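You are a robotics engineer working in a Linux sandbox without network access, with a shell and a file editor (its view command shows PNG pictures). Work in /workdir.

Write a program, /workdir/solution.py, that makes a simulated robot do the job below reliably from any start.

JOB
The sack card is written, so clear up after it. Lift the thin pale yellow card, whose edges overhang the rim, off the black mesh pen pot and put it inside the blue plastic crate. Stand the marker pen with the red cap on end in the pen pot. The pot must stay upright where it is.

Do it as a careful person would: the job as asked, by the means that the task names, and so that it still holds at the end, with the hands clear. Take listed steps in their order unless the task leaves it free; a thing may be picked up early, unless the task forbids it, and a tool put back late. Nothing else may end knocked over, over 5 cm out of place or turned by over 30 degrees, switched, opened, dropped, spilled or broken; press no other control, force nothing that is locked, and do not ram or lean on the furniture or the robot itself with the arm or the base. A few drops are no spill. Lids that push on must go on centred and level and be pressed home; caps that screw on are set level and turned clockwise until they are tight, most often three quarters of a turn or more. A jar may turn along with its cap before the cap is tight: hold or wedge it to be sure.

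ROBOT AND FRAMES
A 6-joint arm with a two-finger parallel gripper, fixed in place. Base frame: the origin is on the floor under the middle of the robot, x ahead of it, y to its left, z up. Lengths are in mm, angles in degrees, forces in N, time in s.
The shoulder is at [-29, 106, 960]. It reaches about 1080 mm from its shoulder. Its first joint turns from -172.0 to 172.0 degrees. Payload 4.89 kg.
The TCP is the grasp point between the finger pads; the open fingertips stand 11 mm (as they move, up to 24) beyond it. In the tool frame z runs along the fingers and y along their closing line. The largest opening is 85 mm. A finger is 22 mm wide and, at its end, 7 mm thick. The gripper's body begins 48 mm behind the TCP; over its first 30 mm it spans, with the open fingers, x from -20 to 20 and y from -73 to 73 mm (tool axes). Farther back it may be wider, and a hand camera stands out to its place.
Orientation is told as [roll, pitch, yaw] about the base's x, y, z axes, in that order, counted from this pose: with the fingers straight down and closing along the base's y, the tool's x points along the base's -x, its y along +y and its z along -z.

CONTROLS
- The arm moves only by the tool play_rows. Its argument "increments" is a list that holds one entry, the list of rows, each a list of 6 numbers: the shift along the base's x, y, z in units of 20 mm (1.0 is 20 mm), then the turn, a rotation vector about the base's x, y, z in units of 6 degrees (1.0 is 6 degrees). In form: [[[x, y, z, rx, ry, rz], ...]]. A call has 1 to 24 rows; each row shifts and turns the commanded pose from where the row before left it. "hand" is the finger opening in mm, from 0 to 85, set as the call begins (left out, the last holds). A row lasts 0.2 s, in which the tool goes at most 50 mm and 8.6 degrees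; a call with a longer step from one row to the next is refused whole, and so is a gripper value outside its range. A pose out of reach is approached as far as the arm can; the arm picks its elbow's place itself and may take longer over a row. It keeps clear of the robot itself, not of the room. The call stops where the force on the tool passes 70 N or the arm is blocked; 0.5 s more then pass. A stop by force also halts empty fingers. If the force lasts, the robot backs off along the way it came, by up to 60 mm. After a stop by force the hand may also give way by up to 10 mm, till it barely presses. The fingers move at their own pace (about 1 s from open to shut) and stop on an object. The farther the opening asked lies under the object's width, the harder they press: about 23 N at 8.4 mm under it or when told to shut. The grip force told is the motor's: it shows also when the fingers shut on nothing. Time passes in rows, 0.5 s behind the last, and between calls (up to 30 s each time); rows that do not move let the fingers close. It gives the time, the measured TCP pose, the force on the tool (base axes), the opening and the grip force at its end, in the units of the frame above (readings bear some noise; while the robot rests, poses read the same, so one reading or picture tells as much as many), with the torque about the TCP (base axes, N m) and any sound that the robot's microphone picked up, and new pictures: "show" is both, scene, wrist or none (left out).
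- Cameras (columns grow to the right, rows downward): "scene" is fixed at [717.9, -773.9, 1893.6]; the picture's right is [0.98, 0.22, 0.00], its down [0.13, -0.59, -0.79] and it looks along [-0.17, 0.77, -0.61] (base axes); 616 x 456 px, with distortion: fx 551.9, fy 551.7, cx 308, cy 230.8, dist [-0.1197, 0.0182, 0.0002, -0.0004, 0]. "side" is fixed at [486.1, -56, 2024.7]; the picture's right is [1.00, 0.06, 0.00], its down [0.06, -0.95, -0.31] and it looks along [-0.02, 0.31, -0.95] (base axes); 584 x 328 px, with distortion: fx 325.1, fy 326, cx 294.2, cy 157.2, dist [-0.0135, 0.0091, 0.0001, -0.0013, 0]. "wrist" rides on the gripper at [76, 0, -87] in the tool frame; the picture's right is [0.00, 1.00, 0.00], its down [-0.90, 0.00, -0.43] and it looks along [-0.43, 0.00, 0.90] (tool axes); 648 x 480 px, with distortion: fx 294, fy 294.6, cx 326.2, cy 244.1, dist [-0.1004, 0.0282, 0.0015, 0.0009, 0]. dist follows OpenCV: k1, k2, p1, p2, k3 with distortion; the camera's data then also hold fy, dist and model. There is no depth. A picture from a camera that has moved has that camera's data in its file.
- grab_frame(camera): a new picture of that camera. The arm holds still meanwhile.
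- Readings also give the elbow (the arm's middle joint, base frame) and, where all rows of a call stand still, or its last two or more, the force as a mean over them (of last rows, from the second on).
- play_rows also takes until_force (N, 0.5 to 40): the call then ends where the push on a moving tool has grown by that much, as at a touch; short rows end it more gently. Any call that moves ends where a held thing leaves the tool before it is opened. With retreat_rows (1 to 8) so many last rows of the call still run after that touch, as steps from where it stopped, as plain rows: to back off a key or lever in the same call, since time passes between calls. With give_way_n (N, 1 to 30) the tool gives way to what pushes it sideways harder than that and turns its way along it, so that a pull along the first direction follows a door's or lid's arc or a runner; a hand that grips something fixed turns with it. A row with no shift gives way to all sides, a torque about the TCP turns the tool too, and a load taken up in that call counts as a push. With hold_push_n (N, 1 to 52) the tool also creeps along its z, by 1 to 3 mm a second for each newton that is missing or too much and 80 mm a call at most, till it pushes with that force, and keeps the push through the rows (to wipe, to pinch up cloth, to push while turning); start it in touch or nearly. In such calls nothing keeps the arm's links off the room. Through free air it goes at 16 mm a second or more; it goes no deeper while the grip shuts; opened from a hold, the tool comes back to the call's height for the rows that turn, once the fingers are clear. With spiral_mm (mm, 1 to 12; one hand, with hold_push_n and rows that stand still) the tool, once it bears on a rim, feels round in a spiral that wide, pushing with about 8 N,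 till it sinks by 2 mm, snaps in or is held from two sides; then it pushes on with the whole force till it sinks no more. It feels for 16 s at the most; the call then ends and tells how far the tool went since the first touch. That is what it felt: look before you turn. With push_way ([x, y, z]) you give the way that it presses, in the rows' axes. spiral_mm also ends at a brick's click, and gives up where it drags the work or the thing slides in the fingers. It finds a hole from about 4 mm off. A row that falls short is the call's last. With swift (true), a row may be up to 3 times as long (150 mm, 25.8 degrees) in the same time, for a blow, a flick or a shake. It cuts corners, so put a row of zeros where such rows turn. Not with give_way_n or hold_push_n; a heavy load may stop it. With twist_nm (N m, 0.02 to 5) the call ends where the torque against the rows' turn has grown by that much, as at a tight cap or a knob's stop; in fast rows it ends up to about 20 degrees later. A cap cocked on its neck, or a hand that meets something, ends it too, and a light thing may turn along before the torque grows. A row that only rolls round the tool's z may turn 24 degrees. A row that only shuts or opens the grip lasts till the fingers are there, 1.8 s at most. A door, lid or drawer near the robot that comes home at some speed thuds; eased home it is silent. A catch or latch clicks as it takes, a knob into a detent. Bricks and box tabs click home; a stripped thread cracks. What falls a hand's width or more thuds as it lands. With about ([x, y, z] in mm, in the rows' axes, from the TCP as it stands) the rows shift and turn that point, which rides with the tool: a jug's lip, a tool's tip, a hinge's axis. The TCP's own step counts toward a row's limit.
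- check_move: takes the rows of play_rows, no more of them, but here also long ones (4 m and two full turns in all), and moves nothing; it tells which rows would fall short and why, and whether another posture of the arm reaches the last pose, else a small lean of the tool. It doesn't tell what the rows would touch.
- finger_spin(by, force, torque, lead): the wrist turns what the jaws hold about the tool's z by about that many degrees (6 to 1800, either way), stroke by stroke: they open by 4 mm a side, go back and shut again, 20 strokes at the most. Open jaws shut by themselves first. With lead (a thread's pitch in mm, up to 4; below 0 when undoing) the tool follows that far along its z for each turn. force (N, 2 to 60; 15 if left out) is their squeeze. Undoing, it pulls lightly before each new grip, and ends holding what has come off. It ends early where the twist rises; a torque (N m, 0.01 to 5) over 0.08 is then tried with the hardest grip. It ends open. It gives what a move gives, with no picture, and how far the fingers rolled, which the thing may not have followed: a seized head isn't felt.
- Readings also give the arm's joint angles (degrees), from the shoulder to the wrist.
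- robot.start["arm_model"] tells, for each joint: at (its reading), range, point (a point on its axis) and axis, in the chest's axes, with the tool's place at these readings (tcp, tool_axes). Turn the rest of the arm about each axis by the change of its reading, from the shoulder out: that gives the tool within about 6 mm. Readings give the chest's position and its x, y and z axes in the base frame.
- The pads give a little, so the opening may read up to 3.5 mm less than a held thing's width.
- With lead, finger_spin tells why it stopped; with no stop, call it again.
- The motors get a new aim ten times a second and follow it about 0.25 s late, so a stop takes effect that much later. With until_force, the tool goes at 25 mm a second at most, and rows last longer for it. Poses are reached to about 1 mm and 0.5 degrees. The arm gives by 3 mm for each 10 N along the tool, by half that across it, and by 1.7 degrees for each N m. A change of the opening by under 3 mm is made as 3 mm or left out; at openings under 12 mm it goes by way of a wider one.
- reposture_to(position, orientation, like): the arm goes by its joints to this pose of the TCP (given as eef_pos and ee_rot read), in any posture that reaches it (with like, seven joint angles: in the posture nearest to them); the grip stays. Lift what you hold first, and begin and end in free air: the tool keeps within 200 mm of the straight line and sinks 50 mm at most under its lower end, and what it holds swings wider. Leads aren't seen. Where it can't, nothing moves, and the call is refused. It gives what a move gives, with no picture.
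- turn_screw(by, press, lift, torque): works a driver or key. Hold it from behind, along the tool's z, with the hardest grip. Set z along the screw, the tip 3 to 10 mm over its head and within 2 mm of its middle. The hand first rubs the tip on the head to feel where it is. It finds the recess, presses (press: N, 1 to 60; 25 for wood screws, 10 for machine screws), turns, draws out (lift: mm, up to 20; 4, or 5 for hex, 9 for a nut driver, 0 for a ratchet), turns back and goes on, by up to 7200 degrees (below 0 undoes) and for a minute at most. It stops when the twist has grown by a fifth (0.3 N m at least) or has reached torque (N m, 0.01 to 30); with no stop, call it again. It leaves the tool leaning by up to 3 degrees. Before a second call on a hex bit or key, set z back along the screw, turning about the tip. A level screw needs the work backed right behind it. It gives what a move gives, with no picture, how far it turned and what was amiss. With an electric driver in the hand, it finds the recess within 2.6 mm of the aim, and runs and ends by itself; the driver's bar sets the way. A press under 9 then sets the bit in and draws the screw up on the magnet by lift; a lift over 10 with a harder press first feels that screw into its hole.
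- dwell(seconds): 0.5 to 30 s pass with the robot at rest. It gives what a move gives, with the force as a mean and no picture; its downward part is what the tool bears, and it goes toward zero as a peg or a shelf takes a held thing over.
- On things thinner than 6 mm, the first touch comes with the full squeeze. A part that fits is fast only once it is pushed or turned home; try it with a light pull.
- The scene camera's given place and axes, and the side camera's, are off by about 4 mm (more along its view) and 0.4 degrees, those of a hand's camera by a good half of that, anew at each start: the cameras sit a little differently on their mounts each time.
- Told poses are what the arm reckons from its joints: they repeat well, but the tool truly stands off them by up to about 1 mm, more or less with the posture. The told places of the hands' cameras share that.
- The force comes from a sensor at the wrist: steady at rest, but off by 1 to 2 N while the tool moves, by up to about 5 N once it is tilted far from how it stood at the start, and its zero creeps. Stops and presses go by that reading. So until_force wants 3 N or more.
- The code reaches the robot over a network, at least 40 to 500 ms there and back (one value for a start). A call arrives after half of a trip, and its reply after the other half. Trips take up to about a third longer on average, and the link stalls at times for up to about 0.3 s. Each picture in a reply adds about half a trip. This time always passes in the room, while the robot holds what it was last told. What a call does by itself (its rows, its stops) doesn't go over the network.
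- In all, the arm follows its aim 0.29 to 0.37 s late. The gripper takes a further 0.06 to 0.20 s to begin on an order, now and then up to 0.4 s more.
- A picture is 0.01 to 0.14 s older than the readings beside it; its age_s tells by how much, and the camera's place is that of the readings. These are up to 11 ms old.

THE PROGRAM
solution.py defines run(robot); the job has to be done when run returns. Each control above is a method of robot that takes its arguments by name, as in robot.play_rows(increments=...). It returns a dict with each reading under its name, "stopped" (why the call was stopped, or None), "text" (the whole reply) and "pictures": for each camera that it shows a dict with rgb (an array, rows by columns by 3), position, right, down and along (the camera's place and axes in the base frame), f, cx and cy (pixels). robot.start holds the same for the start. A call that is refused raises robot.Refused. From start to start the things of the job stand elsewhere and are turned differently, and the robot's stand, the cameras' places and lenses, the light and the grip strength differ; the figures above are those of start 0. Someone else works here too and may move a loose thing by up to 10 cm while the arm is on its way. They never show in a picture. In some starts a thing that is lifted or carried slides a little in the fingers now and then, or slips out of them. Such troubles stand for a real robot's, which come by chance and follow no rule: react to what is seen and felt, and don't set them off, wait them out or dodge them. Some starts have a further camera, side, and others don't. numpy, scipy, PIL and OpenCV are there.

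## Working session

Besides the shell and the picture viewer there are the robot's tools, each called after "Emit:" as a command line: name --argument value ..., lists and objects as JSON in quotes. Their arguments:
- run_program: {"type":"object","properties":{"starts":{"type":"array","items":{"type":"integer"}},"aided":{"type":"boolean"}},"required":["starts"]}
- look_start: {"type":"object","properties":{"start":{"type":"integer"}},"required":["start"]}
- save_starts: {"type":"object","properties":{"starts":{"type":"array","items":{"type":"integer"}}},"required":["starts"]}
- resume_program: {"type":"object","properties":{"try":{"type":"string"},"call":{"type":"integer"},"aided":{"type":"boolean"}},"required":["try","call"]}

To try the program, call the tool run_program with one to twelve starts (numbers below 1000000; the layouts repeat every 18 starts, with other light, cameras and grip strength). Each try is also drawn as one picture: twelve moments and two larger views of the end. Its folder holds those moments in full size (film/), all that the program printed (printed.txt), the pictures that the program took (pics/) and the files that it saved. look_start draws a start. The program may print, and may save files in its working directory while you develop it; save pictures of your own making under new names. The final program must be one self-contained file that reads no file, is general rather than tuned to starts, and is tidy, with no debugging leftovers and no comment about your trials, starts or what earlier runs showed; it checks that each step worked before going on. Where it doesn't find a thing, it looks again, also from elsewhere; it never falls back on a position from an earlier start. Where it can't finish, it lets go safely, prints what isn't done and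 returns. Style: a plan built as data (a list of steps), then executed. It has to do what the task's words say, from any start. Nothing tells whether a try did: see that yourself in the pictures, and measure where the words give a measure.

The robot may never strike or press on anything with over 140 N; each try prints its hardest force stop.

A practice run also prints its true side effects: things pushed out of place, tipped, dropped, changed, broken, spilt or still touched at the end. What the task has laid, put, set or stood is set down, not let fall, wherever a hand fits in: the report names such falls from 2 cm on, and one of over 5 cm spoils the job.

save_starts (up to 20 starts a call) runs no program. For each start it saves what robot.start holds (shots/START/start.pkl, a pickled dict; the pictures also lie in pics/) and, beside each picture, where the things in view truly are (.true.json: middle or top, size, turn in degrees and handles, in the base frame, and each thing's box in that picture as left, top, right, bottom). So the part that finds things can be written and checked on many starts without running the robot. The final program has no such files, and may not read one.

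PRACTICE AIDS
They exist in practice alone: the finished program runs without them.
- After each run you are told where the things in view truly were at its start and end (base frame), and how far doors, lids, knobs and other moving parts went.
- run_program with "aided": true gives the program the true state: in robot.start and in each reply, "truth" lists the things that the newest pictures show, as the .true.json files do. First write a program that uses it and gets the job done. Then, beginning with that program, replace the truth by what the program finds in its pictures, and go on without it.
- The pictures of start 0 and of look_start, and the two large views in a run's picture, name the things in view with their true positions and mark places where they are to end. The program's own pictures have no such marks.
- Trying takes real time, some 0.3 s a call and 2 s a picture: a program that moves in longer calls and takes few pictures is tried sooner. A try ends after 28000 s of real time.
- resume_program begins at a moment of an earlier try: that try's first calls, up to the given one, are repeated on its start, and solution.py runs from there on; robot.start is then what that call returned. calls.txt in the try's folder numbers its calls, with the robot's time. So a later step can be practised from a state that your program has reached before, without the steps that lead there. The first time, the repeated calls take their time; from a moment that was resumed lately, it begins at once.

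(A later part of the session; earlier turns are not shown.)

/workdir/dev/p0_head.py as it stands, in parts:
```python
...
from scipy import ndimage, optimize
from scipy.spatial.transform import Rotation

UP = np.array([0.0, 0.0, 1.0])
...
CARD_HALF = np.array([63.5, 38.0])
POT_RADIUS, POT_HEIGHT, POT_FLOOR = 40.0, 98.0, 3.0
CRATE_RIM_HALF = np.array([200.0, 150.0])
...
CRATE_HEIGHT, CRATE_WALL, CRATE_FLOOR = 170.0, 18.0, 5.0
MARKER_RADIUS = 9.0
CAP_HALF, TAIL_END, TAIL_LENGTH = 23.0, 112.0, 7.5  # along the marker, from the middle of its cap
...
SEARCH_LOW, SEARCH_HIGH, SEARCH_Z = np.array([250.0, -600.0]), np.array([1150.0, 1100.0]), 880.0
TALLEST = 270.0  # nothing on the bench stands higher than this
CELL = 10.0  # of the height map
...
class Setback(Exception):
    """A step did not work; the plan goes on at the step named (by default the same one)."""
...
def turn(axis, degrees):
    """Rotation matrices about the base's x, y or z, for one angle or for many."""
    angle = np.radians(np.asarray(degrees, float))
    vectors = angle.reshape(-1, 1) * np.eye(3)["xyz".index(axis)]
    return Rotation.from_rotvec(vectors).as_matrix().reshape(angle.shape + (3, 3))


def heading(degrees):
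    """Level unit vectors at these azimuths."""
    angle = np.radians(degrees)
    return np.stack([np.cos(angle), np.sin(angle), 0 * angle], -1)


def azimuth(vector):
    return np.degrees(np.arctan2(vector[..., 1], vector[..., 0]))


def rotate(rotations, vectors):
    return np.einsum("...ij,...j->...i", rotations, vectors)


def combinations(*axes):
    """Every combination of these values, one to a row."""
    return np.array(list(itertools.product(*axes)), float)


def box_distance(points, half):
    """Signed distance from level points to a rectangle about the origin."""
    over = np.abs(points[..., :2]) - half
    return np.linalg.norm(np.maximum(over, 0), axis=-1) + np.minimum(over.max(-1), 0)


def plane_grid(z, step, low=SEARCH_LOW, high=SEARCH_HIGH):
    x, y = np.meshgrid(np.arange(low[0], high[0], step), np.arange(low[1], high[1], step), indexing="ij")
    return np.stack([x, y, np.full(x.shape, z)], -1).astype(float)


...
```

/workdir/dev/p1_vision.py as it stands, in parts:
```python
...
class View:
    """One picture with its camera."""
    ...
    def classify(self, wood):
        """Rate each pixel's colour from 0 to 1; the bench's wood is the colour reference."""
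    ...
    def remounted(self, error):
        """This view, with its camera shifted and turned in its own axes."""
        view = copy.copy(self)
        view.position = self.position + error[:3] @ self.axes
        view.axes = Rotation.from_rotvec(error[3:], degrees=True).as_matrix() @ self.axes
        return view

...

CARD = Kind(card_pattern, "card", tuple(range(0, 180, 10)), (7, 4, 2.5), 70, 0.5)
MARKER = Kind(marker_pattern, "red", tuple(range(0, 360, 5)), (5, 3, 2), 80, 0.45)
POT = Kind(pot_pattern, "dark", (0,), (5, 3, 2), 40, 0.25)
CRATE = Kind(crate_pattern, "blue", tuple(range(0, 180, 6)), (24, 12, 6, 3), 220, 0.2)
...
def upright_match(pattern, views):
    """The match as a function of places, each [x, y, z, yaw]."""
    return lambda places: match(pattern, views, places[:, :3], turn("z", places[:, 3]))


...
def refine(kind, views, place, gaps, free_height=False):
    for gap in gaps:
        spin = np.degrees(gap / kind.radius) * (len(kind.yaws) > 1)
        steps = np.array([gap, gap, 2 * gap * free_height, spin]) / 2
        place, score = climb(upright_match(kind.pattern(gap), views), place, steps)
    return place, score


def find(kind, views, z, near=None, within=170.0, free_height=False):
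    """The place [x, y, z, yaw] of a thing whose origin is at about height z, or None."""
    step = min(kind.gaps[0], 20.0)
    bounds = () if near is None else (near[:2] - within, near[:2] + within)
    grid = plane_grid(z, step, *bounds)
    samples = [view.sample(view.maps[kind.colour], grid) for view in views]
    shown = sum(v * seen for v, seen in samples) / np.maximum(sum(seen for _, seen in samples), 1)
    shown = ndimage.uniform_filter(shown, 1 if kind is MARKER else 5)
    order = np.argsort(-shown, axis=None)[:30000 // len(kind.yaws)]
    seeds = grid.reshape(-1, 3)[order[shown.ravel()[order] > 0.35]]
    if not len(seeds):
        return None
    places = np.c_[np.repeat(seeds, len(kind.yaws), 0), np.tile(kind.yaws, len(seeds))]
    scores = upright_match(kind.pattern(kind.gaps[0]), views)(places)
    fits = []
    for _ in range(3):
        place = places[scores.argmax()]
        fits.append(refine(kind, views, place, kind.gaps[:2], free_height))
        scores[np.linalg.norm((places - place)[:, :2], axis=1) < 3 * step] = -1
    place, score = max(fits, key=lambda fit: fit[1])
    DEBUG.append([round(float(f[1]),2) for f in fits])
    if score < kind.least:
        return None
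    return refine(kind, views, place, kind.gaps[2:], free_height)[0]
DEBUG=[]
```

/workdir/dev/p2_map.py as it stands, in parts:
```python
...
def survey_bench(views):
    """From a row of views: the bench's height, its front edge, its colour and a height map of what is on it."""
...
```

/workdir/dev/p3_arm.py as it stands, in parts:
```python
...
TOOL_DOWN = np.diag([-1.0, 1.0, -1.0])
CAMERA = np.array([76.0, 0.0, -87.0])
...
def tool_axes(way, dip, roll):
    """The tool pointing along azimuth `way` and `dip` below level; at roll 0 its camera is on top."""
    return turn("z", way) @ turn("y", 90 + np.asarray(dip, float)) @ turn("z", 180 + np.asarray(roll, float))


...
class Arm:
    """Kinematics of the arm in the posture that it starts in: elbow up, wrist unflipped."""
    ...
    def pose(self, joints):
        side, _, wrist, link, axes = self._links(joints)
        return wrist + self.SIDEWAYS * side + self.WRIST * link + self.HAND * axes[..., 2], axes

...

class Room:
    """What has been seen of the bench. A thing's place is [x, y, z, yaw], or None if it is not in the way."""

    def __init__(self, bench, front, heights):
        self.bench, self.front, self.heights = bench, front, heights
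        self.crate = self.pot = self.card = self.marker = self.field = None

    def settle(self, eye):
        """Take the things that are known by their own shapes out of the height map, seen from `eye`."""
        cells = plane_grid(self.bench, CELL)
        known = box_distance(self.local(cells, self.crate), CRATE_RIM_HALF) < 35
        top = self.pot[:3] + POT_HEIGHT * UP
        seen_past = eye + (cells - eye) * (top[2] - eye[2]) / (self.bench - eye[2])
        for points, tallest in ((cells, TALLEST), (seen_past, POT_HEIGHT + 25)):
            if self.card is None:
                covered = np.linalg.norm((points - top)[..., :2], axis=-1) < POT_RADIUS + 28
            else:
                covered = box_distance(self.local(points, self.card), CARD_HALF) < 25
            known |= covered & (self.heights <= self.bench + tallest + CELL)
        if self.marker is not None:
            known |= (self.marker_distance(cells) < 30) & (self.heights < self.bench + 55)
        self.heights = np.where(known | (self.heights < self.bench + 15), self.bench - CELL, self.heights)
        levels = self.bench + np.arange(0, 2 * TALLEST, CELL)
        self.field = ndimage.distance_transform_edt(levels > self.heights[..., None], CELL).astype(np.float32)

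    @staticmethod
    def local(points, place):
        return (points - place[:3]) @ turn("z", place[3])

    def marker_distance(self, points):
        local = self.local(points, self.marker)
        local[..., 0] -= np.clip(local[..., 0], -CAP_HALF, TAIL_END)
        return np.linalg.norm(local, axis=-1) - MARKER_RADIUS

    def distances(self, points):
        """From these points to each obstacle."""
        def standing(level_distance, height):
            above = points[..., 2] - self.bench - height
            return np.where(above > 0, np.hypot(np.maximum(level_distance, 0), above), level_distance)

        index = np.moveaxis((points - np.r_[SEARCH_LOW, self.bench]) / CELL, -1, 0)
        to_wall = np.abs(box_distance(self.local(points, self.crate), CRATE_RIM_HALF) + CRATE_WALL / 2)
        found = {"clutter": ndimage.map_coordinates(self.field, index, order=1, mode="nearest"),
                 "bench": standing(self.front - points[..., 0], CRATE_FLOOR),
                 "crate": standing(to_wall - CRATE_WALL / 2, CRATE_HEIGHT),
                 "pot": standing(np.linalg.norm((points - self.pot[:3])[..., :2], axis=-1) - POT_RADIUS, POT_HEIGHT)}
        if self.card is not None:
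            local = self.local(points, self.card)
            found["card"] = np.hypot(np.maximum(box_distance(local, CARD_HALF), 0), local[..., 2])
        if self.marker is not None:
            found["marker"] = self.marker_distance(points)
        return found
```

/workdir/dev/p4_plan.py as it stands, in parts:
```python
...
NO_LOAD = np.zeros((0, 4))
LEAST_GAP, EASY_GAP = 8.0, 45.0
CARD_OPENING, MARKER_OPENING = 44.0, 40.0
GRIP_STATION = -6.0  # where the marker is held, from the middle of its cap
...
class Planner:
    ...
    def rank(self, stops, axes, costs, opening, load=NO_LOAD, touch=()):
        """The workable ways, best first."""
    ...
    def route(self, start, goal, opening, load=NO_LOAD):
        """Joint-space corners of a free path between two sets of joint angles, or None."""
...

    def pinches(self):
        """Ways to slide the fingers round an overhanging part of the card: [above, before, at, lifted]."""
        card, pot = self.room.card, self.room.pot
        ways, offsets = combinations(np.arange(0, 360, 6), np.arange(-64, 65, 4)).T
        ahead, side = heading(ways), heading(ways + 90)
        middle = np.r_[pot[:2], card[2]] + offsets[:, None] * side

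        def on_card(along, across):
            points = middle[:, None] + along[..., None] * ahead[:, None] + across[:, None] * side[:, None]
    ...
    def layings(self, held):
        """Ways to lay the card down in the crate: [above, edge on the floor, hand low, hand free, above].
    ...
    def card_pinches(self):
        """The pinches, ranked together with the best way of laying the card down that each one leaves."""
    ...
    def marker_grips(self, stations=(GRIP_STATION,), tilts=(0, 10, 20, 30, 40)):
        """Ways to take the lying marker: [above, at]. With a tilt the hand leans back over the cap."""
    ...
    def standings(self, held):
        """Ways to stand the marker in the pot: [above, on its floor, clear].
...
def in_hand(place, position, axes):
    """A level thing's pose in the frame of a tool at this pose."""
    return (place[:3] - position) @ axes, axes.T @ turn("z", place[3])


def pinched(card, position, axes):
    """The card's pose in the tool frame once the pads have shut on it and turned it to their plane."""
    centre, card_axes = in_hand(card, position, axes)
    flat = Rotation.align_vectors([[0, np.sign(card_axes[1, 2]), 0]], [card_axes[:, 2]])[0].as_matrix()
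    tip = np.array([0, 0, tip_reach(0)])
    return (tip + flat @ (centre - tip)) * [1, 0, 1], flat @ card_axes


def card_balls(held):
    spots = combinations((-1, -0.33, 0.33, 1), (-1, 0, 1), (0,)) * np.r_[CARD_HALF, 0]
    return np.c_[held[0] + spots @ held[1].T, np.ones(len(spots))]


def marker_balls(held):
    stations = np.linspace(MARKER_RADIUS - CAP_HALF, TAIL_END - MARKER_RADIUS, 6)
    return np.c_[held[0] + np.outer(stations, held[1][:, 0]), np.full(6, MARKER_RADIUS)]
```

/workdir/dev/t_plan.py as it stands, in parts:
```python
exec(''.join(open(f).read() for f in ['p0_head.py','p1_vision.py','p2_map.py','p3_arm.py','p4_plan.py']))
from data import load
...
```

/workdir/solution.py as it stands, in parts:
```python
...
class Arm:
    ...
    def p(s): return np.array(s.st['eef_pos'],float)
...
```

```bash
cd /workdir && cat dev/mot0.py dev/exp1.py dev/exp2.py dev/t_vis.py dev/t_map.py dev/mont.py; ls runs; ls runs/005_start35 runs/005_start35/*; cat runs/005_start35/calls.txt | head -40; nproc
```

```text
class Arm:
    def __init__(s,robot): s.r=robot; s.st=robot.start; s.truth={}; s.note(robot.start)
    def note(s,st):
        s.st=st
        for t in st.get('truth') or []:
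            if 'size' in t: s.truth[t['name']]=t
    @property
    def p(s): return np.array(s.st['eef_pos'],float)
    @property
    def R(s): return rot_of(s.st['ee_rot'])
    @property
    def q(s): return six(s.st['joint angles'])
    def play(s,poses,show=None,**kw):
        p,R=s.p,s.R; rows=[]
        for P,Q in poses:
            rows.append([float(v) for v in np.r_[(P-p)/20,Rot.from_matrix(Q@R.T).as_rotvec(degrees=True)/6]]);p,R=P,Q
        for i in range(0,len(rows),24):
            k=dict(kw)
            if show and i+24>=len(rows): k['show']=show
            s.note(s.r.play_rows(increments=[rows[i:i+24]],**k))
            if s.st['stopped']: print('STOP',s.st['text']);break
        return s.st
    def line(s,P,Q=None,mm=35,deg=6,**kw):
        p,R=s.p,s.R;Q=R if Q is None else Q;P=np.array(P,float)
        v=Rot.from_matrix(Q@R.T).as_rotvec()
        n=max(1,int(np.ceil(max(np.linalg.norm(P-p)/mm,np.degrees(np.linalg.norm(v))/deg))))
        return s.play([(p+(P-p)*k/n,Rot.from_rotvec(v*k/n).as_matrix()@R) for k in range(1,n+1)],**kw)
    def joints(s,q,mm=35,deg=6,**kw):
        q0=s.q;n=1
        while True:
            ps=[fk(q0+(q-q0)*k/n) for k in range(n+1)]
            if all(np.linalg.norm(a[0]-b[0])<mm and np.degrees(Rot.from_matrix(a[1]@b[1].T).magnitude())<deg for a,b in zip(ps,ps[1:])):break
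            n+=1
        return s.play(ps[1:],**kw)
    def hand(s,w,n=2,**kw):
        s.note(s.r.play_rows(increments=[[[0]*6]*n],hand=w,**kw));return s.st
CAM=np.array([76,0,-87.])
def view_pose(c,az,lean):
    R=tool(az,90-lean,180)
    return np.array(c,float)-R@CAM,R
def run(robot):
    A=Arm(robot)
    out=[];allt={}
    def view(name,c,az,lean):
        p,R=view_pose(c,az,lean);q=ik(p,R,1)
        if q is None: print('no ik',name);return
        st=A.joints(q,show='wrist')
        out.append((name,st['pictures']['wrist'],dict(A.truth),st['eef_pos'],st['ee_rot']))
    for y in [-130,0,130,260]: view('survey',[430,y,1470],0,5)
    c=np.array(A.truth['plastic crate']['centre']);az=np.degrees(np.arctan2(c[1],c[0]-60));d=np.array([np.cos(np.radians(az)),np.sin(np.radians(az)),0])
    view('crate',np.r_[c[:2]-d[:2]*max(260,np.hypot(c[0]-60,c[1])-540),1430],az,15)
    c=np.array(A.truth['sack card']['centre'])
    for dy in (70,-70): view('card',c+[-60,dy,290],0,0)
    c=np.array(A.truth['marker pen']['centre'])
    view('marker',c+[-60,0,380],0,0)
    pickle.dump((robot.start,out),open('views.pkl','wb'))
def run(robot):
    A=Arm(robot);np.set_printoptions(precision=1,suppress=True)
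    def rep(n):
        s=A.st;print(n,s['clock'],A.p,s['gripper_width'],s['gripper_force'],s['ft_force'],s['stopped'],[ (t['name'][:6],t['centre'],t.get('yaw'),t.get('tilt'),t.get('foot_top_z')) for t in s.get('truth') or [] if t['name'] in('sack card','pen pot')])
    T=A.truth['sack card'];c=np.array(T['centre']);a=np.radians(T['yaw']+180)
    u=np.array([np.cos(a),np.sin(a),0]);v=np.cross(UP,u)
    R=tool(np.degrees(a)+90,8,-90)
    tip=c-53*u-18*v+[0,0,5];p=tip-24*R[:,2]
    pre=p-60*v
    q=ik(pre+[0,0,200],R,1);print(q,ik(p,R,1))
    A.joints(q,hand=30);rep('over')
    A.line(pre,R,show='both');rep('pre')
    A.line(p,R,mm=15,show='both');rep('in')
    A.hand(0,5,show='both');rep('shut')
    A.line(p+[0,0,60],R,mm=10,show='both');rep('up');print(A.st['text'])
    A.line(p+[0,0,250],R,show='both');rep('up')
    robot.grab_frame(camera='side')
    R2=tool(np.degrees(a)+90,45,-90)
    A.line(A.p,R2,show='both');rep('tilt')
    robot.grab_frame(camera='side')
exec(open('p0_head.py').read()+open('p1_vision.py').read())
from data import load
import time
np.set_printoptions(precision=1,suppress=True,linewidth=200)
def err(p,t,kind):
    if p is None: return None
    c=np.array(t['centre']);y=t['yaw'];per=180
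    if kind is MARKER: c=c+44.5*heading(y);y+=180;per=360
    if kind in (CRATE,POT): c[2]=880
    return np.r_[p[:3]-c,0 if kind is POT else (p[3]-y+per/2)%per-per/2]
for s in range(18,36):
    st,v,T=load(s);V=[View(x[1]) for x in v];t0=time.time()
    f,ok=V[2].sample(V[2].tint,plane_grid(880,5,(470,-100),(690,300)));wood=np.median(f[ok],0)
    for x in V: x.classify(wood)
    DEBUG.clear()
    c=find(CARD,V[:4],978);c2=find(CARD,V[5:7],978,c,free_height=True);c2=refine(CARD,V[5:7],c2,(1.5,1.0),True)[0]
    m=find(MARKER,V[:4],889);m2=find(MARKER,V[7:],889,m)
    k=find(CRATE,V[:5],880)
    print(s,err(c,T['sack card'],CARD),err(c2,T['sack card'],CARD),err(m,T['marker pen'],MARKER),err(m2,T['marker pen'],MARKER),err(k,T['plastic crate'],CRATE),[sorted(d)[::-1][:2] for d in DEBUG],round(time.time()-t0,1))
exec(open('p0_head.py').read()+open('p1_vision.py').read()+open('p2_map.py').read())
from data import load
from mont import mont
import time,pickle
out=[];M={}
for s in range(18,36):
    st,v,T=load(s);V=[View(x[1]) for x in v[:4]];t0=time.time()
    b,front,pts,h=survey_bench(V);print(s,round(b,1),round(front),round(time.time()-t0,1));M[s]=(b,front,h)
    out.append(cv2.resize(cv2.applyColorMap(np.clip((h-850)/320*255,0,255).astype(np.uint8),cv2.COLORMAP_TURBO)[...,::-1],None,fx=2,fy=2,interpolation=cv2.INTER_NEAREST))
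mont(out,4,'/tmp/m.png');pickle.dump(M,open('maps.pkl','wb'))
import sys,glob
from PIL import Image
def mont(ims,cols,out,scale=1.0):
    ims=[Image.open(i) if isinstance(i,str) else (Image.fromarray(i) if not isinstance(i,Image.Image) else i) for i in ims]
    ims=[i.resize((int(i.width*scale),int(i.height*scale)),Image.LANCZOS) for i in ims]
    W=max(i.width for i in ims);H=max(i.height for i in ims)
    M=Image.new('RGB',(W*cols,H*((len(ims)+cols-1)//cols)))
    for k,im in enumerate(ims): M.paste(im,((k%cols)*W,(k//cols)*H))
    M.save(out)
if __name__=='__main__':
    mont(sys.argv[3:],int(sys.argv[1]),'/tmp/m.png',float(sys.argv[2]))
002_start5
003_start2
004_start18
004_start19
004_start20
004_start21
004_start22
004_start23
004_start24
004_start25
004_start26
005_start27
005_start28
005_start29
005_start30
005_start31
005_start32
005_start33
005_start34
005_start35
runs/005_start35/calls.txt
runs/005_start35/film.png
runs/005_start35/printed.txt
runs/005_start35/solution.py
runs/005_start35/views.pkl

runs/005_start35:
calls.txt
film
film.png
pics
printed.txt
solution.py
views.pkl

runs/005_start35/film:
00_0s.png
01_0s.png
02_6s.png
03_6s.png
04_6s.png
05_11s.png
06_11s.png
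07_17s.png
08_17s.png
09_17s.png
10_19s.png
11_19s.png

runs/005_start35/pics:
000_scene.json
000_scene.png
000_side.json
000_side.png
000_wrist.json
000_wrist.png
001_wrist.json
001_wrist.png
002_wrist.json
002_wrist.png
004_wrist.json
004_wrist.png
005_wrist.json
005_wrist.png
006_wrist.json
006_wrist.png
008_wrist.json
008_wrist.png
009_wrist.json
009_wrist.png
011_wrist.json
011_wrist.png
1 4.2 s play_rows
2 5.7 s play_rows
3 7.5 s play_rows
4 9.0 s play_rows
5 11.4 s play_rows
6 15.2 s play_rows
7 16.9 s play_rows
8 18.7 s play_rows
2
```

View /workdir/start0/pics/000_scene.png

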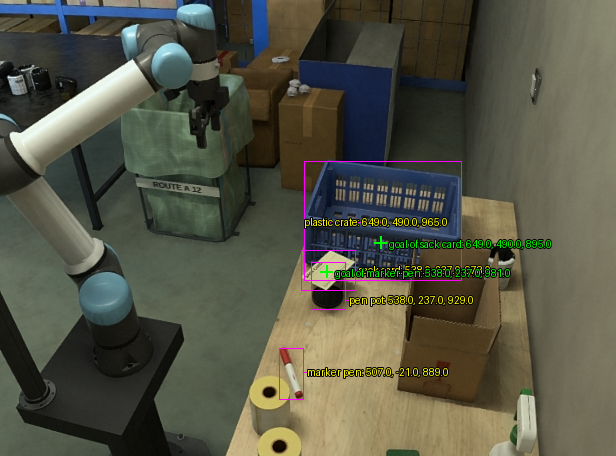

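```bash
cd /workdir/dev && python3 - <<'EOF'
import re
s=open('p1_vision.py').read()
s=s.replace("    DEBUG.append([round(float(f[1]),2) for f in fits])\n","").replace("DEBUG=[]\n","").replace("DEBUG=[]","")
s=s.replace("(7, 4, 2.5), 70, 0.5)","(7, 4, 2.5), 70, 0.62)").replace("(5, 3, 2), 80, 0.45)","(5, 3, 2), 80, 0.6)")
open('p1_vision.py','w').write(s)
s=open('p3_arm.py').read()
a=s.index("class Room:")
s=s[:a]+'''class Room:
    """What has been seen of the bench. A thing's place is [x, y, z, yaw], or None if it is not in the way."""

    def __init__(self, bench, front, heights):
        self.bench, self.front = bench, front
        self.crate = self.pot = self.card = self.marker = None
        self._build(heights)

    @classmethod
    def unseen(cls):
        """Before the first look, all of the bench counts as taken."""
        cells = plane_grid(0, CELL)
        return cls(SEARCH_Z, SEARCH_LOW[0], np.where(cells[..., 0] > SEARCH_LOW[0] + 100, SEARCH_Z + TALLEST, 0))

    def _build(self, heights):
        self.heights = heights
        levels = self.bench + np.arange(0, 2 * TALLEST, CELL)
        self.field = ndimage.distance_transform_edt(levels > heights[..., None], CELL).astype(np.float32)

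    def settle(self, eye):
        """Take the things that are known by their own shapes out of the height map, seen from `eye`."""
        cells = plane_grid(self.bench, CELL)
        known = box_distance(self.local(cells, self.crate), CRATE_RIM_HALF) < 35
        top = self.pot[:3] + POT_HEIGHT * UP
        seen_past = eye + (cells - eye) * (top[2] - eye[2]) / (self.bench - eye[2])
        for points, tallest in ((cells, TALLEST), (seen_past, POT_HEIGHT + 25)):
            if self.card is None:
                covered = np.linalg.norm((points - top)[..., :2], axis=-1) < POT_RADIUS + 28
            else:
                covered = box_distance(self.local(points, self.card), CARD_HALF) < 25
            known |= covered & (self.heights <= self.bench + tallest + CELL)
        if self.marker is not None:
            known |= (self.marker_distance(cells) < 30) & (self.heights < self.bench + 55)
        self._build(np.where(known | (self.heights < self.bench + 15), self.bench - CELL, self.heights))

    @staticmethod
    def local(points, place):
        return (points - place[:3]) @ turn("z", place[3])

    def marker_distance(self, points):
        local = self.local(points, self.marker)
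        local[..., 0] -= np.clip(local[..., 0], -CAP_HALF, TAIL_END)
        return np.linalg.norm(local, axis=-1) - MARKER_RADIUS

    def distances(self, points):
        """From these points to each obstacle."""
        def standing(level_distance, height):
            above = points[..., 2] - self.bench - height
            return np.where(above > 0, np.hypot(np.maximum(level_distance, 0), above), level_distance)

        index = np.moveaxis((points - np.r_[SEARCH_LOW, self.bench]) / CELL, -1, 0)
        found = {"clutter": ndimage.map_coordinates(self.field, index, order=1, mode="nearest"),
                 "bench": standing(self.front - points[..., 0], CRATE_FLOOR)}
        if self.crate is not None:
            to_wall = np.abs(box_distance(self.local(points, self.crate), CRATE_RIM_HALF) + CRATE_WALL / 2)
            found["crate"] = standing(to_wall - CRATE_WALL / 2, CRATE_HEIGHT)
        if self.pot is not None:
            found["pot"] = standing(np.linalg.norm((points - self.pot[:3])[..., :2], axis=-1) - POT_RADIUS, POT_HEIGHT)
        if self.card is not None:
            local = self.local(points, self.card)
            found["card"] = np.hypot(np.maximum(box_distance(local, CARD_HALF), 0), local[..., 2])
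        if self.marker is not None:
            found["marker"] = self.marker_distance(points)
        return found
'''
open('p3_arm.py','w').write(s)

s=open('p4_plan.py').read()
s=s.replace('''    def pinches(self):''','''    def viewpoints(self, target, distance, bearing, lean, load=NO_LOAD):
        """Poses from which the hand camera sees a point, about this far off, along this bearing and with this lean."""
        swing, leans, reach = combinations(np.arange(-180, 180, 20), (0, 10, 20, 30, 40), (1, 1.25, 1.5)).T
        axes = tool_axes(bearing + swing, 90 - leans, 180)
        sight = distance * reach[:, None] * rotate(axes, SIGHT)
        line = target - np.linspace(0.25, 1, 8)[:, None, None] * sight
        distances = self.room.distances(line)
        hidden = np.min([distances[name] for name in ("clutter", "crate") if name in distances], (0, 1)) < 12
        costs = np.abs(swing) / 40 + np.abs(leans - lean) / 15 + 3 * (reach - 1) + 6 * hidden
        return self.rank((target - sight - rotate(axes, CAMERA))[:, None], axes, costs, WIDE_OPEN, load)

    def pinches(self):''')
s=s.replace("CARD_OPENING, MARKER_OPENING = 44.0, 40.0","CARD_OPENING, MARKER_OPENING, WIDE_OPEN = 44.0, 40.0, 85.0\nSIGHT = np.array([-0.2, 0.0, 0.98])  # the hand camera's clearest line of sight, in the tool frame")
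open('p4_plan.py','w').write(s)
EOF
cat > p5_move.py <<'EOF'


# ---------------------------------------------------------------- moving

class Mover:
    """Plays paths on the robot and keeps its latest readings."""

    ROW_MM, ROW_DEGREES, MOST_ROWS = 20.0, 6.0, 22
    BRISK, GENTLE, CREEP = 28.0, 10.0, 1.5  # paces, in mm a row

    def __init__(self, robot):
        self.robot, self.reply = robot, robot.start

    @property
    def position(self):
        return np.array(self.reply["eef_pos"], float)

    @property
    def axes(self):
        return Rotation.from_euler("xyz", self.reply["ee_rot"], degrees=True).as_matrix() @ TOOL_DOWN

    @property
    def joints(self):
        return np.array(self.reply["joint angles"], float)[Arm.JOINTS]

    @property
    def opening(self):
        return float(self.reply["gripper_width"])

    def play(self, rows, **options):
        """Returns why the call was stopped, or None."""
        self.reply = self.robot.play_rows(increments=[np.round(rows, 5).tolist()], **options)
        return self.reply["stopped"]

    def follow(self, positions, axes, pace, **options):
        """Go through these poses, easing in and out of each call; returns why it was stopped, or None."""
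        positions = np.concatenate([[self.position], positions])
        turns = Rotation.from_matrix(np.concatenate([[self.axes], axes]))
        swings = np.degrees((turns[1:] * turns[:-1].inv()).magnitude())
        along = np.r_[0, np.cumsum(np.maximum(np.linalg.norm(np.diff(positions, axis=0), axis=1), 6 * swings) + 1e-6)]
        calls = int(np.ceil(along[-1] / (pace * self.MOST_ROWS)))
        share = np.linspace(0, 1, max(2, int(np.ceil(along[-1] / (pace * calls)))) + 1)[1:]
        for call in range(calls):
            marks = np.minimum((call + share ** 2 * (3 - 2 * share)) / calls, 1) * along[-1]
            points = np.stack([np.interp(marks, along, column) for column in positions.T], 1)
            goals = Rotation.concatenate([Rotation.from_matrix(self.axes), Slerp(along, turns)(marks)])
            rows = np.c_[np.diff(points, axis=0, prepend=[self.position]) / self.ROW_MM,
                         (goals[1:] * goals[:-1].inv()).as_rotvec(degrees=True) / self.ROW_DEGREES]
            stopped = self.play(np.r_[rows, np.zeros((1, 6))], **options)
            if stopped:
                return stopped
        return None

    def go(self, positions, axes, pace, **options):
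        """Follow a path to its end."""
        stopped = self.follow(positions, axes, pace, **options)
        if stopped:
            raise Setback(f"the move was stopped: {stopped}")
        if np.linalg.norm(self.position - positions[-1]) > 6:
            raise Setback("the arm fell short of its aim")

    def line(self, position, axes, pace=BRISK, **options):
        self.go([position], [axes], pace, **options)

    def feel(self, position, axes, pace=CREEP):
        """Move in a line until something is touched; returns whether it was."""
        return bool(self.follow([position], [axes], pace, until_force=TOUCH_FORCE))

    def grip(self, opening):
        if abs(opening - self.opening) > 2:
            self.play(np.zeros((5, 6)), hand=float(opening))

    def picture(self, camera):
        return self.robot.grab_frame(camera=camera)["pictures"][camera]
EOF
cat > p6_job.py <<'EOF'


# ---------------------------------------------------------------- the steps

SURVEY_EYES = [np.array([430.0, y, 1470.0]) for y in (260, 130, 0, -130)]


def best(ways, lack):
    if not ways:
        raise Setback(f"no room {lack}")
    return ways[0]


class Job:
    def __init__(self, robot):
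        self.mover, self.arm, self.room = Mover(robot), Arm(robot.start), Room.unseen()
        self.fixed_cameras = [name for name in robot.start["pictures"] if name != "wrist"]
        self.mount = np.zeros(6)
        self.wood = self.held = self.bench = None
        self.load = NO_LOAD
        self.card_laid = False

    @property
    def planner(self):
        return Planner(self.arm, self.room)

    def travel(self, position, axes, opening=None):
        """Go round the obstacles to a pose; an opening is taken on the way."""
        start, goal = self.arm.joints(self.mover.position, self.mover.axes), self.arm.joints(position, axes)
        corners = self.planner.route(start, goal, max(self.mover.opening, opening or 0), self.load)
        if corners is None:
            raise Setback("no free path")
        path = np.concatenate([np.linspace(a, b, 40)[1:] for a, b in zip(corners, corners[1:])])
        self.mover.go(*self.arm.pose(path), Mover.BRISK, **({} if opening is None else {"hand": opening}))

    def view(self):
        view = View(self.mover.picture("wrist")).remounted(self.mount)
        return view if self.wood is None else view.classify(self.wood)

    def look_at(self, target, distance, swing=0, lean=10):
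        """A view of a point, from the robot's side of it or swung round it."""
        bearing = azimuth(target - self.arm.base) + swing
        way = best(self.planner.viewpoints(target, distance, bearing, lean, self.load), "to look")
        self.travel(way.stops[0], way.axes, None if len(self.load) else WIDE_OPEN)
        return self.view()

    def survey(self):
        axes, views = tool_axes(0, 85, 180), []
        for eye in SURVEY_EYES:
            self.travel(eye - axes @ CAMERA, axes, WIDE_OPEN)
            views.append(self.view())
        bench, front, self.wood, heights = survey_bench(views)
        views = [view.classify(self.wood) for view in views]
        self.room = room = Room(self.bench or bench, front, heights)
        crate = find(CRATE, views, room.bench)
        if crate is None:
            raise Setback("the crate was not found")
        views.append(self.look_at(crate[:3] + CRATE_HEIGHT * UP, 480, lean=20))
        room.crate = find(CRATE, views, room.bench)
        room.marker = find(MARKER, views[:4], room.bench + MARKER_RADIUS)
        if self.card_laid:
            room.pot = find(POT, views[:4], room.bench)
        else:
            room.card = find(CARD, views[:4], room.bench + POT_HEIGHT)
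            if room.card is None:
                raise Setback("the card was not found")
            room.pot = room.card - POT_HEIGHT * np.r_[UP, 0]
        if room.pot is None:
            raise Setback("the pot was not found")
        room.settle(min(SURVEY_EYES, key=lambda eye: abs(eye[1] - room.pot[1])))

    def measure_card(self):
        room, views, places = self.room, [], []
        for swing, lean in ((70, 20), (-70, 20), (0, 0)):
            view = self.look_at(room.card[:3], 260, swing, lean)
            place = find(CARD, [view], room.card[2], room.card)
            if place is None or np.linalg.norm((place - room.card)[:2]) > 18:
                raise Setback("the card is not where it was seen", "survey")
            place[3] = room.card[3] + (place[3] - room.card[3] + 90) % 180 - 90
            views.append(view)
            places.append(refine(CARD, [view], place, (2.5, 1.5, 1.0), True)[0])
        error, room.card = calibrate(views, places)
        self.mount = self.mount + error
        room.pot = room.card - POT_HEIGHT * np.r_[UP, 0]
        self.bench = room.bench = room.pot[2]

    def take_card(self):
        room, mover = self.room, self.mover
        way = best(self.planner.card_pinches(), "to pinch the card")
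        above, before, level, at, lifted = way.stops
        self.travel(above, way.axes, CARD_OPENING)
        place = find(CARD, [self.view()], room.card[2], room.card)
        mover.line(before, way.axes, Mover.GENTLE)
        self.view()
        mover.line(level, way.axes, Mover.GENTLE)
        mover.line(at, way.axes, Mover.GENTLE)
        mover.grip(0)
        self.held = pinched(room.card, mover.position, mover.axes)
        self.load, room.card = card_balls(self.held), None
        mover.line(lifted, way.axes, Mover.GENTLE)
        self.view()

    def lay_card(self):
        mover = self.mover
        way = best(self.planner.layings(self.held), "to lay the card down")
        above, down, low, free, clear = way.stops
        self.travel(above, way.axes)
        place = find(CRATE, [self.view()], self.room.bench, self.room.crate)
        mover.line(down + 20 * (above - down) / np.linalg.norm(above - down), way.axes, 2 * Mover.GENTLE)
        mover.feel(down, way.axes)
        raised = mover.position - down
        mover.grip(CARD_OPENING)
        self.load = NO_LOAD
        mover.feel(low, way.axes, Mover.GENTLE / 2)
        mover.line(free + (mover.position - low), way.axes, Mover.GENTLE / 2)
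        mover.line(clear, way.axes, 2 * Mover.GENTLE)

    def check_card(self):
        room = self.room
        view = self.look_at(room.crate[:3], 520, lean=0)
        place = find(CARD, [view], room.bench + CRATE_FLOOR, room.crate, 220)
        if place is None:
            print("card not seen")
        self.card_laid = True

    def take_marker(self):
        room, mover = self.room, self.mover
        if room.marker is None:
            raise Setback("the marker was not found")
        view = self.look_at(room.marker[:3] + 40 * heading(room.marker[3]), 300, lean=0)
        room.marker = find(MARKER, [view], room.marker[2], room.marker)
        way = best(self.planner.marker_grips(), "to grip the marker")
        above, at = way.stops
        self.travel(above, way.axes, MARKER_OPENING)
        place = find(MARKER, [self.view()], room.marker[2], room.marker)
        mover.line(at + 14 * UP, way.axes, Mover.GENTLE)
        if mover.feel(at, way.axes):
            mover.line(mover.position + 4 * UP, way.axes, Mover.GENTLE)
        mover.grip(0)
        self.held = in_hand(room.marker, mover.position, mover.axes)
        self.load, room.marker = marker_balls(self.held), None
        mover.line(above + 30 * UP, way.axes, Mover.GENTLE)
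        self.view()

    def stand_marker(self):
        room, mover = self.room, self.mover
        way = best(self.planner.standings(self.held), "to stand the marker in the pot")
        above, down, clear = way.stops
        self.travel(above, way.axes)
        place = find(POT, [self.view()], room.bench, room.pot)
        mover.line(down + 12 * UP, way.axes, Mover.GENTLE)
        mover.feel(down - 6 * UP, way.axes)
        mover.grip(MARKER_OPENING)
        self.load = NO_LOAD
        mover.line(clear, way.axes, Mover.GENTLE)
        mover.line(clear + 60 * UP, way.axes)

    def check_marker(self):
        self.look_at(self.room.pot[:3] + POT_HEIGHT * UP, 330, lean=30)


PLAN = [("survey", Job.survey), ("measure card", Job.measure_card), ("take card", Job.take_card),
        ("lay card", Job.lay_card), ("check card", Job.check_card), ("survey again", Job.survey),
        ("take marker", Job.take_marker), ("stand marker", Job.stand_marker), ("check marker", Job.check_marker)]


def run(robot):
    job = Job(robot)
    for name, step in PLAN:
        try:
            step(job)
        except Setback as setback:
            print(name, setback)
            return
EOF
cat > p9_debug.py <<'EOF'


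# ---- development log (not part of the final program)
import pickle as _pk, sys as _sys, time as _time
np.set_printoptions(precision=1, suppress=True, linewidth=220)
_LOG=open('log.txt','w'); _T={}; _PICS=[]
def _log(*a): print(*a,file=_LOG,flush=True)
def _who(): 
    f=_sys._getframe(1); n=[]
    while f:
        if isinstance(f.f_locals.get('self'),Job): n.append(f'{f.f_code.co_name}:{f.f_lineno}')
        f=f.f_back
    return '/'.join(n[::-1][:2])
def _truth(r):
    for t in r.get('truth') or []:
        if 'size' not in t: continue
        o=_T.get(t['name']); v=np.r_[t['centre'],t.get('yaw') or 0,t.get('tilt') or 0]
        if o is None or np.abs(o-v).max()>0.9:
            if o is not None or t['name'] in('sack card','pen pot','marker pen','plastic crate'): _log('      TRUTH',t['name'],v)
            _T[t['name']]=v
_play=Mover.play
def _p(self,rows,**k):
    if not _T: _truth(self.robot.start)
    s=_play(self,rows,**k); r=self.reply
    _log(f"{r['clock']:6.1f}",_who(),len(rows),k,self.position,'w',r['gripper_width'],'F',r['ft_force'],s or '', r['text'] if s or 'sound' in r['text'] or 'hear' in r['text'] else '')
    _truth(r); return s
Mover.play=_p
def _pic(self,camera):
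    r=self.robot.grab_frame(camera=camera); _truth(r)
    _PICS.append((_who(),camera,r['pictures'][camera],dict(_T),self.position,self.axes,self.opening)); _log('      pic',len(_PICS)-1,camera,_who())
    return r['pictures'][camera]
Mover.picture=_pic
_find=find
def find(kind,views,*a,**k):
    t=_time.process_time(); p=_find(kind,views,*a,**k)
    n={id(CARD):'card',id(MARKER):'marker',id(POT):'pot',id(CRATE):'crate'}.get(id(kind))
    extra=''
    if p is not None:
        extra='score %.2f'%upright_match(kind.pattern(kind.gaps[1]),views)(p[None])[0]
        if n=='marker': extra+=' mid %s'%(p[:3]+44.5*heading(p[3]))
    _log('      find',n,len(views),p,extra,'%.1fs'%(_time.process_time()-t)); return p
_cal=calibrate
def calibrate(v,p):
    e,q=_cal(v,p); _log('      calibrate',np.array(p).round(1).tolist(),np.round(e,2).tolist(),q); return e,q
_best=best
def best(ways,lack,*a):
    w=_best(ways,lack,*a); z=w.axes[:,2]
    _log('      way',lack,len(ways),'cost %.1f az %d dip %d'%(w.cost,azimuth(z),np.degrees(np.arcsin(min(1,-z[2])))),str(w.info)[:40]); return w
_run=run
def run(robot):
    try: _run(robot)
    finally: _pk.dump((robot.start,_PICS),open('pics.pkl','wb'))
EOF
sed -i 's/from scipy.spatial.transform import Rotation/from scipy.spatial.transform import Rotation, Slerp/' p0_head.py
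sed -i 's/^CELL = 10.0 .*/&\nTOUCH_FORCE = 4.0  # N/' p0_head.py
cat > build.sh <<'EOF'
#!/bin/bash
cd /workdir/dev
cat p[0-8]_*.py > /workdir/solution.py
[ "$1" = final ] || cat p9_debug.py >> /workdir/solution.py
python3 -c "import ast;ast.parse(open('/workdir/solution.py').read())"
EOF
chmod +x build.sh; ./build.sh; python3 -c "import scipy,numpy,cv2;print(scipy.__version__,numpy.__version__,cv2.__version__)"
```

```text
1.16.1 2.3.5 4.12.0
```

Emit:
run_program --starts '[0]' --aided true

```text
start 0: the program ran to its end; ended at 142 s after 51 calls; force stops 0; side effects: none; picture: runs/006_start0/film.png
truly, at the start (base frame, mm): sack card middle [538.0, 237.0, 978.0], turned 67.0 degrees; plastic crate middle [649.0, 490.0, 965.0], turned -180.0 degrees; marker pen middle [507.0, -21.0, 889.0], turned 121.0 degrees; pen pot middle [538.0, 237.0, 929.0], turned 67.0 degrees
truly, at the end (base frame, mm): sack card middle [640.0, 450.0, 892.0], turned 8.0 degrees; plastic crate middle [649.0, 490.0, 965.0], turned -180.0 degrees; marker pen middle [507.0, -21.0, 889.0], turned 121.0 degrees; pen pot middle [538.0, 237.0, 929.0], turned 67.0 degrees
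truly, parts that move: cardboard box front flap turns from -90 (shut) to 60 (open) degrees: 6 at the start, 6 to 6 on the way, 6 at the end; cardboard box left flap turns from -90 (shut) to 60 (open) degrees: 7 at the start, 7 to 7 on the way, 7 at the end; cardboard box right flap turns from -90 (shut) to 60 (open) degrees: 5 at the start, 5 to 5 on the way, 5 at the end; cardboard box back flap turns from -90 (shut) to 60 (open) degrees: 4 at the start, 4 to 4 on the way, 4 at the end; left supplies bench drawer slides from 0 (shut) to 385 (open) mm: 0 at the start, 0 to 0 on the way, 0 at the end
survey again the pot was not found
```

```bash
cd /workdir && cut -c1-330 runs/006_start0/log.txt
```

```text
      TRUTH sack card [538. 237. 978.  67.   0.]
      TRUTH plastic crate [ 649.  490.  965. -180.    0.]
      TRUTH marker pen [507. -21. 889. 121.   0.]
      TRUTH pen pot [538. 237. 929.  67.   0.]
   3.6 survey:923/travel:907 13 {'hand': 85.0} [ 513.5  259.8 1389.8] w 85.3 F [-0.7, 0.3, -0.1]  
      pic 0 wrist survey:924/view:910
   6.4 survey:923/travel:907 6 {'hand': 85.0} [ 513.5  130.2 1390.2] w 85.3 F [-0.4, 0.3, -0.2]  
      pic 1 wrist survey:924/view:910
   9.2 survey:923/travel:907 6 {'hand': 85.0} [ 512.5   -0.  1389.8] w 85.3 F [0.5, -0.2, -0.4]  
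      pic 2 wrist survey:924/view:910
  12.1 survey:923/travel:907 6 {'hand': 85.0} [ 513.8 -130.5 1390.3] w 85.3 F [-0.3, 0.3, -0.2]  
      pic 3 wrist survey:924/view:910
      find crate 4 [642.1 492.2 880.    0.6] score 0.53 0.7s
      way to look 30 cost 0.0 az 40 dip 69 (115, 28)
  21.5 survey:931/look_at:917 21 {'hand': 85.0} [ 527.4  396.1 1402.7] w 85.3 F [0.5, -0.7, -0.3]  
      pic 4 wrist survey:931/look_at:918
      find crate 5 [641.9 486.  880.   -0.1] score 0.59 0.9s
      find marker 4 [479.8  16.2 889.  300.1] score 0.91 mid [502.1 -22.3 889. ] 0.1s
      find card 4 [534.1 236.6 978.   66.4] score 0.98 0.6s
      way to look 236 cost 0.0 az 96 dip 69 (135, 60)
  27.4 measure_card:948/look_at:917 14 {'hand': 85.0} [ 538.2  201.9 1144.1] w 85.3 F [0.5, -0.6, -0.1]  
      pic 5 wrist measure_card:948/look_at:918
      find card 1 [538.6 237.1 978.   66.7] score 1.00 0.0s
      way to look 236 cost 0.0 az -43 dip 69 (87, 62)
  32.7 measure_card:948/look_at:917 17 {'hand': 85.0} [ 520.   229.6 1130. ] w 85.3 F [-0.2, -0.9, -0.5]  
  37.1 measure_card:948/look_at:917 17 {'hand': 85.0} [ 509.   260.3 1143.4] w 85.3 F [-0.6, -0.2, 0.3]  
      pic 6 wrist measure_card:948/look_at:918
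      find card 1 [535.7 239.9 978.   66.4] score 1.00 0.0s
      way to look 235 cost 0.0 az 26 dip 89 (95, 69)
  42.2 measure_card:948/look_at:917 17 {'hand': 85.0} [ 555.5  247.6 1146.1] w 85.3 F [-0.2, -0.7, -0.8]  
      pic 7 wrist measure_card:948/look_at:918
      find card 1 [535.6 236.6 978.   67.2] score 1.00 0.0s
      calibrate [[537.9, 236.1, 978.7, 66.6], [536.7, 239.2, 977.1, 66.6], [535.9, 237.3, 978.2, 66.7]] [-0.05, 1.48, 0.64, 0.06, -0.01, -0.01] [537.6 238.2 978.5  66.7]
      way to pinch the card 13 cost 5.8 az -5 dip 11 ((37, 13), Way(cost=np.float64(2.9968222
  52.3 take_card:964/travel:907 18 {'hand': 44.0} [ 558.6  268.4 1104.4] w 43.9 F [-0.3, -1.7, 0.1]  
  57.0 take_card:964/travel:907 18 {'hand': 44.0} [ 419.2  210.6 1081.9] w 43.9 F [-0.8, -2.7, 0.3]  
      pic 8 wrist take_card:965/view:910
      find card 1 [538.6 237.2 978.5  66.9] score 0.99 0.0s
  60.8 take_card:966 11 {} [421.  210.1 991.4] w 43.9 F [-0.9, -3.1, -0.1]  
      pic 9 wrist take_card:967/view:910
  64.0 take_card:968 7 {} [473.5 204.9 991.4] w 43.9 F [-1.0, -2.6, -0.1]  
  65.7 take_card:969 3 {} [ 474.8  205.1 1001.4] w 43.9 F [-1.0, -2.6, -0.6]  
  68.5 take_card:970 5 {'hand': 0.0} [ 474.8  204.6 1001.4] w 0.4 F [-0.7, -3.0, 0.3]  
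      TRUTH sack card [542. 237. 987.  69.  12.]
  71.8 take_card:973 11 {} [ 474.4  204.4 1091.9] w 0.4 F [-0.8, -3.3, -0.6]  
      TRUTH sack card [ 541.  237. 1079.   69.   12.]
      TRUTH sack card [ 541.  237. 1079.   68.   12.]
      pic 10 wrist take_card:974/view:910
      way to lay the card down 401 cost 3.0 az -43 dip 65 (36, 29)
  77.6 lay_card:980/travel:907 19 {} [ 486.6  242.3 1151.1] w 0.4 F [-1.0, -2.6, -0.1]  
      TRUTH sack card [ 530.  257. 1091.  102.   66.]
  82.4 lay_card:980/travel:907 19 {} [ 542.7  320.  1167. ] w 0.4 F [-1.0, -1.8, -0.5]  
      TRUTH sack card [ 570.  285. 1106. -112.  126.]
  87.3 lay_card:980/travel:907 19 {} [ 549.9  375.7 1190.2] w 0.4 F [-0.9, -1.1, 0.0]  
      TRUTH sack card [ 599.  333. 1152.  -57.  110.]
  92.2 lay_card:980/travel:907 19 {} [ 585.9  447.5 1166.7] w 0.4 F [-1.4, -0.5, -0.8]  
      TRUTH sack card [ 643.  433. 1119.    0.   73.]
      pic 11 wrist lay_card:981/view:910
      find crate 1 [593.1 479.2 880.5  -0.6] score 0.28 0.1s
  95.8 lay_card:982 10 {} [586.1 448.5 987. ] w 0.4 F [-0.9, -0.3, -0.1]  
      TRUTH sack card [643. 435. 940.   1.  73.]
  98.4 lay_card:983 15 {'until_force': 4.0} [586.2 448.7 977.5] w 0.4 F [-0.3, -0.3, 1.0] stopped in row 9: the force on the tool changed by as much as was asked; the commanded pose now lies on the row's line, as far along as the tool got clock: 98.4
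eef_pos: [586.2, 448.7, 977.5]
ee_rot: [17.9, 16.8, -174.6]
ft_force: [-0.3, -0.3, 1.0]
ft_torque: [0.09, -0.12, 0.03]
gripper_width: 0.4
gripper_force: 15.3
joint angles: [37.5, 29.3, 0.0, 81.7, 115.4, 114.0, -146.2]
elbow: [221.1, 132.1, 1331.1]
joints allow a turn about the tool's z of: [320.0, -30.0]
chest position: [-0.0, -0.1, 960.0]
chest axes: [[1.0, 0.0, 0.0], [0.0, 1.0, 0.0], [0.0, 0.0, 1.0]]
stopped in row 9: the force on the tool changed by as much as was asked; the commanded pose now lies on the row's line, as far along as the tool got
      TRUTH sack card [643. 434. 930.   1.  73.]
 101.2 lay_card:985 5 {'hand': 44.0} [586.3 448.7 977.6] w 43.9 F [-0.4, 0.1, 0.2]  
      TRUTH sack card [640. 450. 892.   8.   0.]
 105.4 lay_card:987 14 {'until_force': 4.0} [585.6 477.  923.3] w 43.9 F [-0.6, -0.4, -0.7]  
 107.7 lay_card:988 6 {} [585.9 497.4 922.9] w 43.9 F [-0.3, -0.2, 0.2]  
 110.9 lay_card:989 11 {} [ 586.   496.8 1123. ] w 43.9 F [-1.0, -0.5, -0.4]  
      way to look 56 cost 0.7 az 39 dip 80 (112, 34)
 115.4 check_card:993/look_at:917 17 {'hand': 85.0} [ 582.8  458.2 1203.5] w 85.3 F [-0.7, 0.1, -0.6]  
 119.9 check_card:993/look_at:917 17 {'hand': 85.0} [ 564.2  421.9 1291. ] w 85.3 F [0.7, -1.0, -0.4]  
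      pic 12 wrist check_card:993/look_at:918
      find card 1 [640.2 450.4 885.5   7.4] score 0.97 0.0s
 123.6 survey:923/travel:907 10 {'hand': 85.0} [ 513.6  259.5 1390.4] w 85.3 F [0.0, -0.3, -0.3]  
      pic 13 wrist survey:924/view:910
 126.3 survey:923/travel:907 6 {'hand': 85.0} [ 512.9  129.4 1389.8] w 85.3 F [0.6, -0.6, 0.1]  
      pic 14 wrist survey:924/view:910
 129.1 survey:923/travel:907 6 {'hand': 85.0} [ 513.3    0.6 1389.5] w 85.3 F [-0.1, -0.5, 0.2]  
      pic 15 wrist survey:924/view:910
 131.9 survey:923/travel:907 6 {'hand': 85.0} [ 514.  -130.2 1390.3] w 85.3 F [-0.8, 0.2, -0.7]  
      pic 16 wrist survey:924/view:910
      find crate 4 [644.2 492.9 880.5   0.1] score 0.54 0.8s
      way to look 30 cost 0.0 az 40 dip 69 (115, 27)
 141.2 survey:931/look_at:917 21 {'hand': 85.0} [ 529.2  395.9 1403.8] w 85.3 F [0.5, -1.1, 0.4]  
      pic 17 wrist survey:931/look_at:918
      find crate 5 [644.2 491.4 880.5   0.4] score 0.59 1.0s
      find marker 4 [482.2  16.2 889.5 300. ] score 0.91 mid [504.4 -22.3 889.5] 0.2s
      find pot 4 None  0.1s
```

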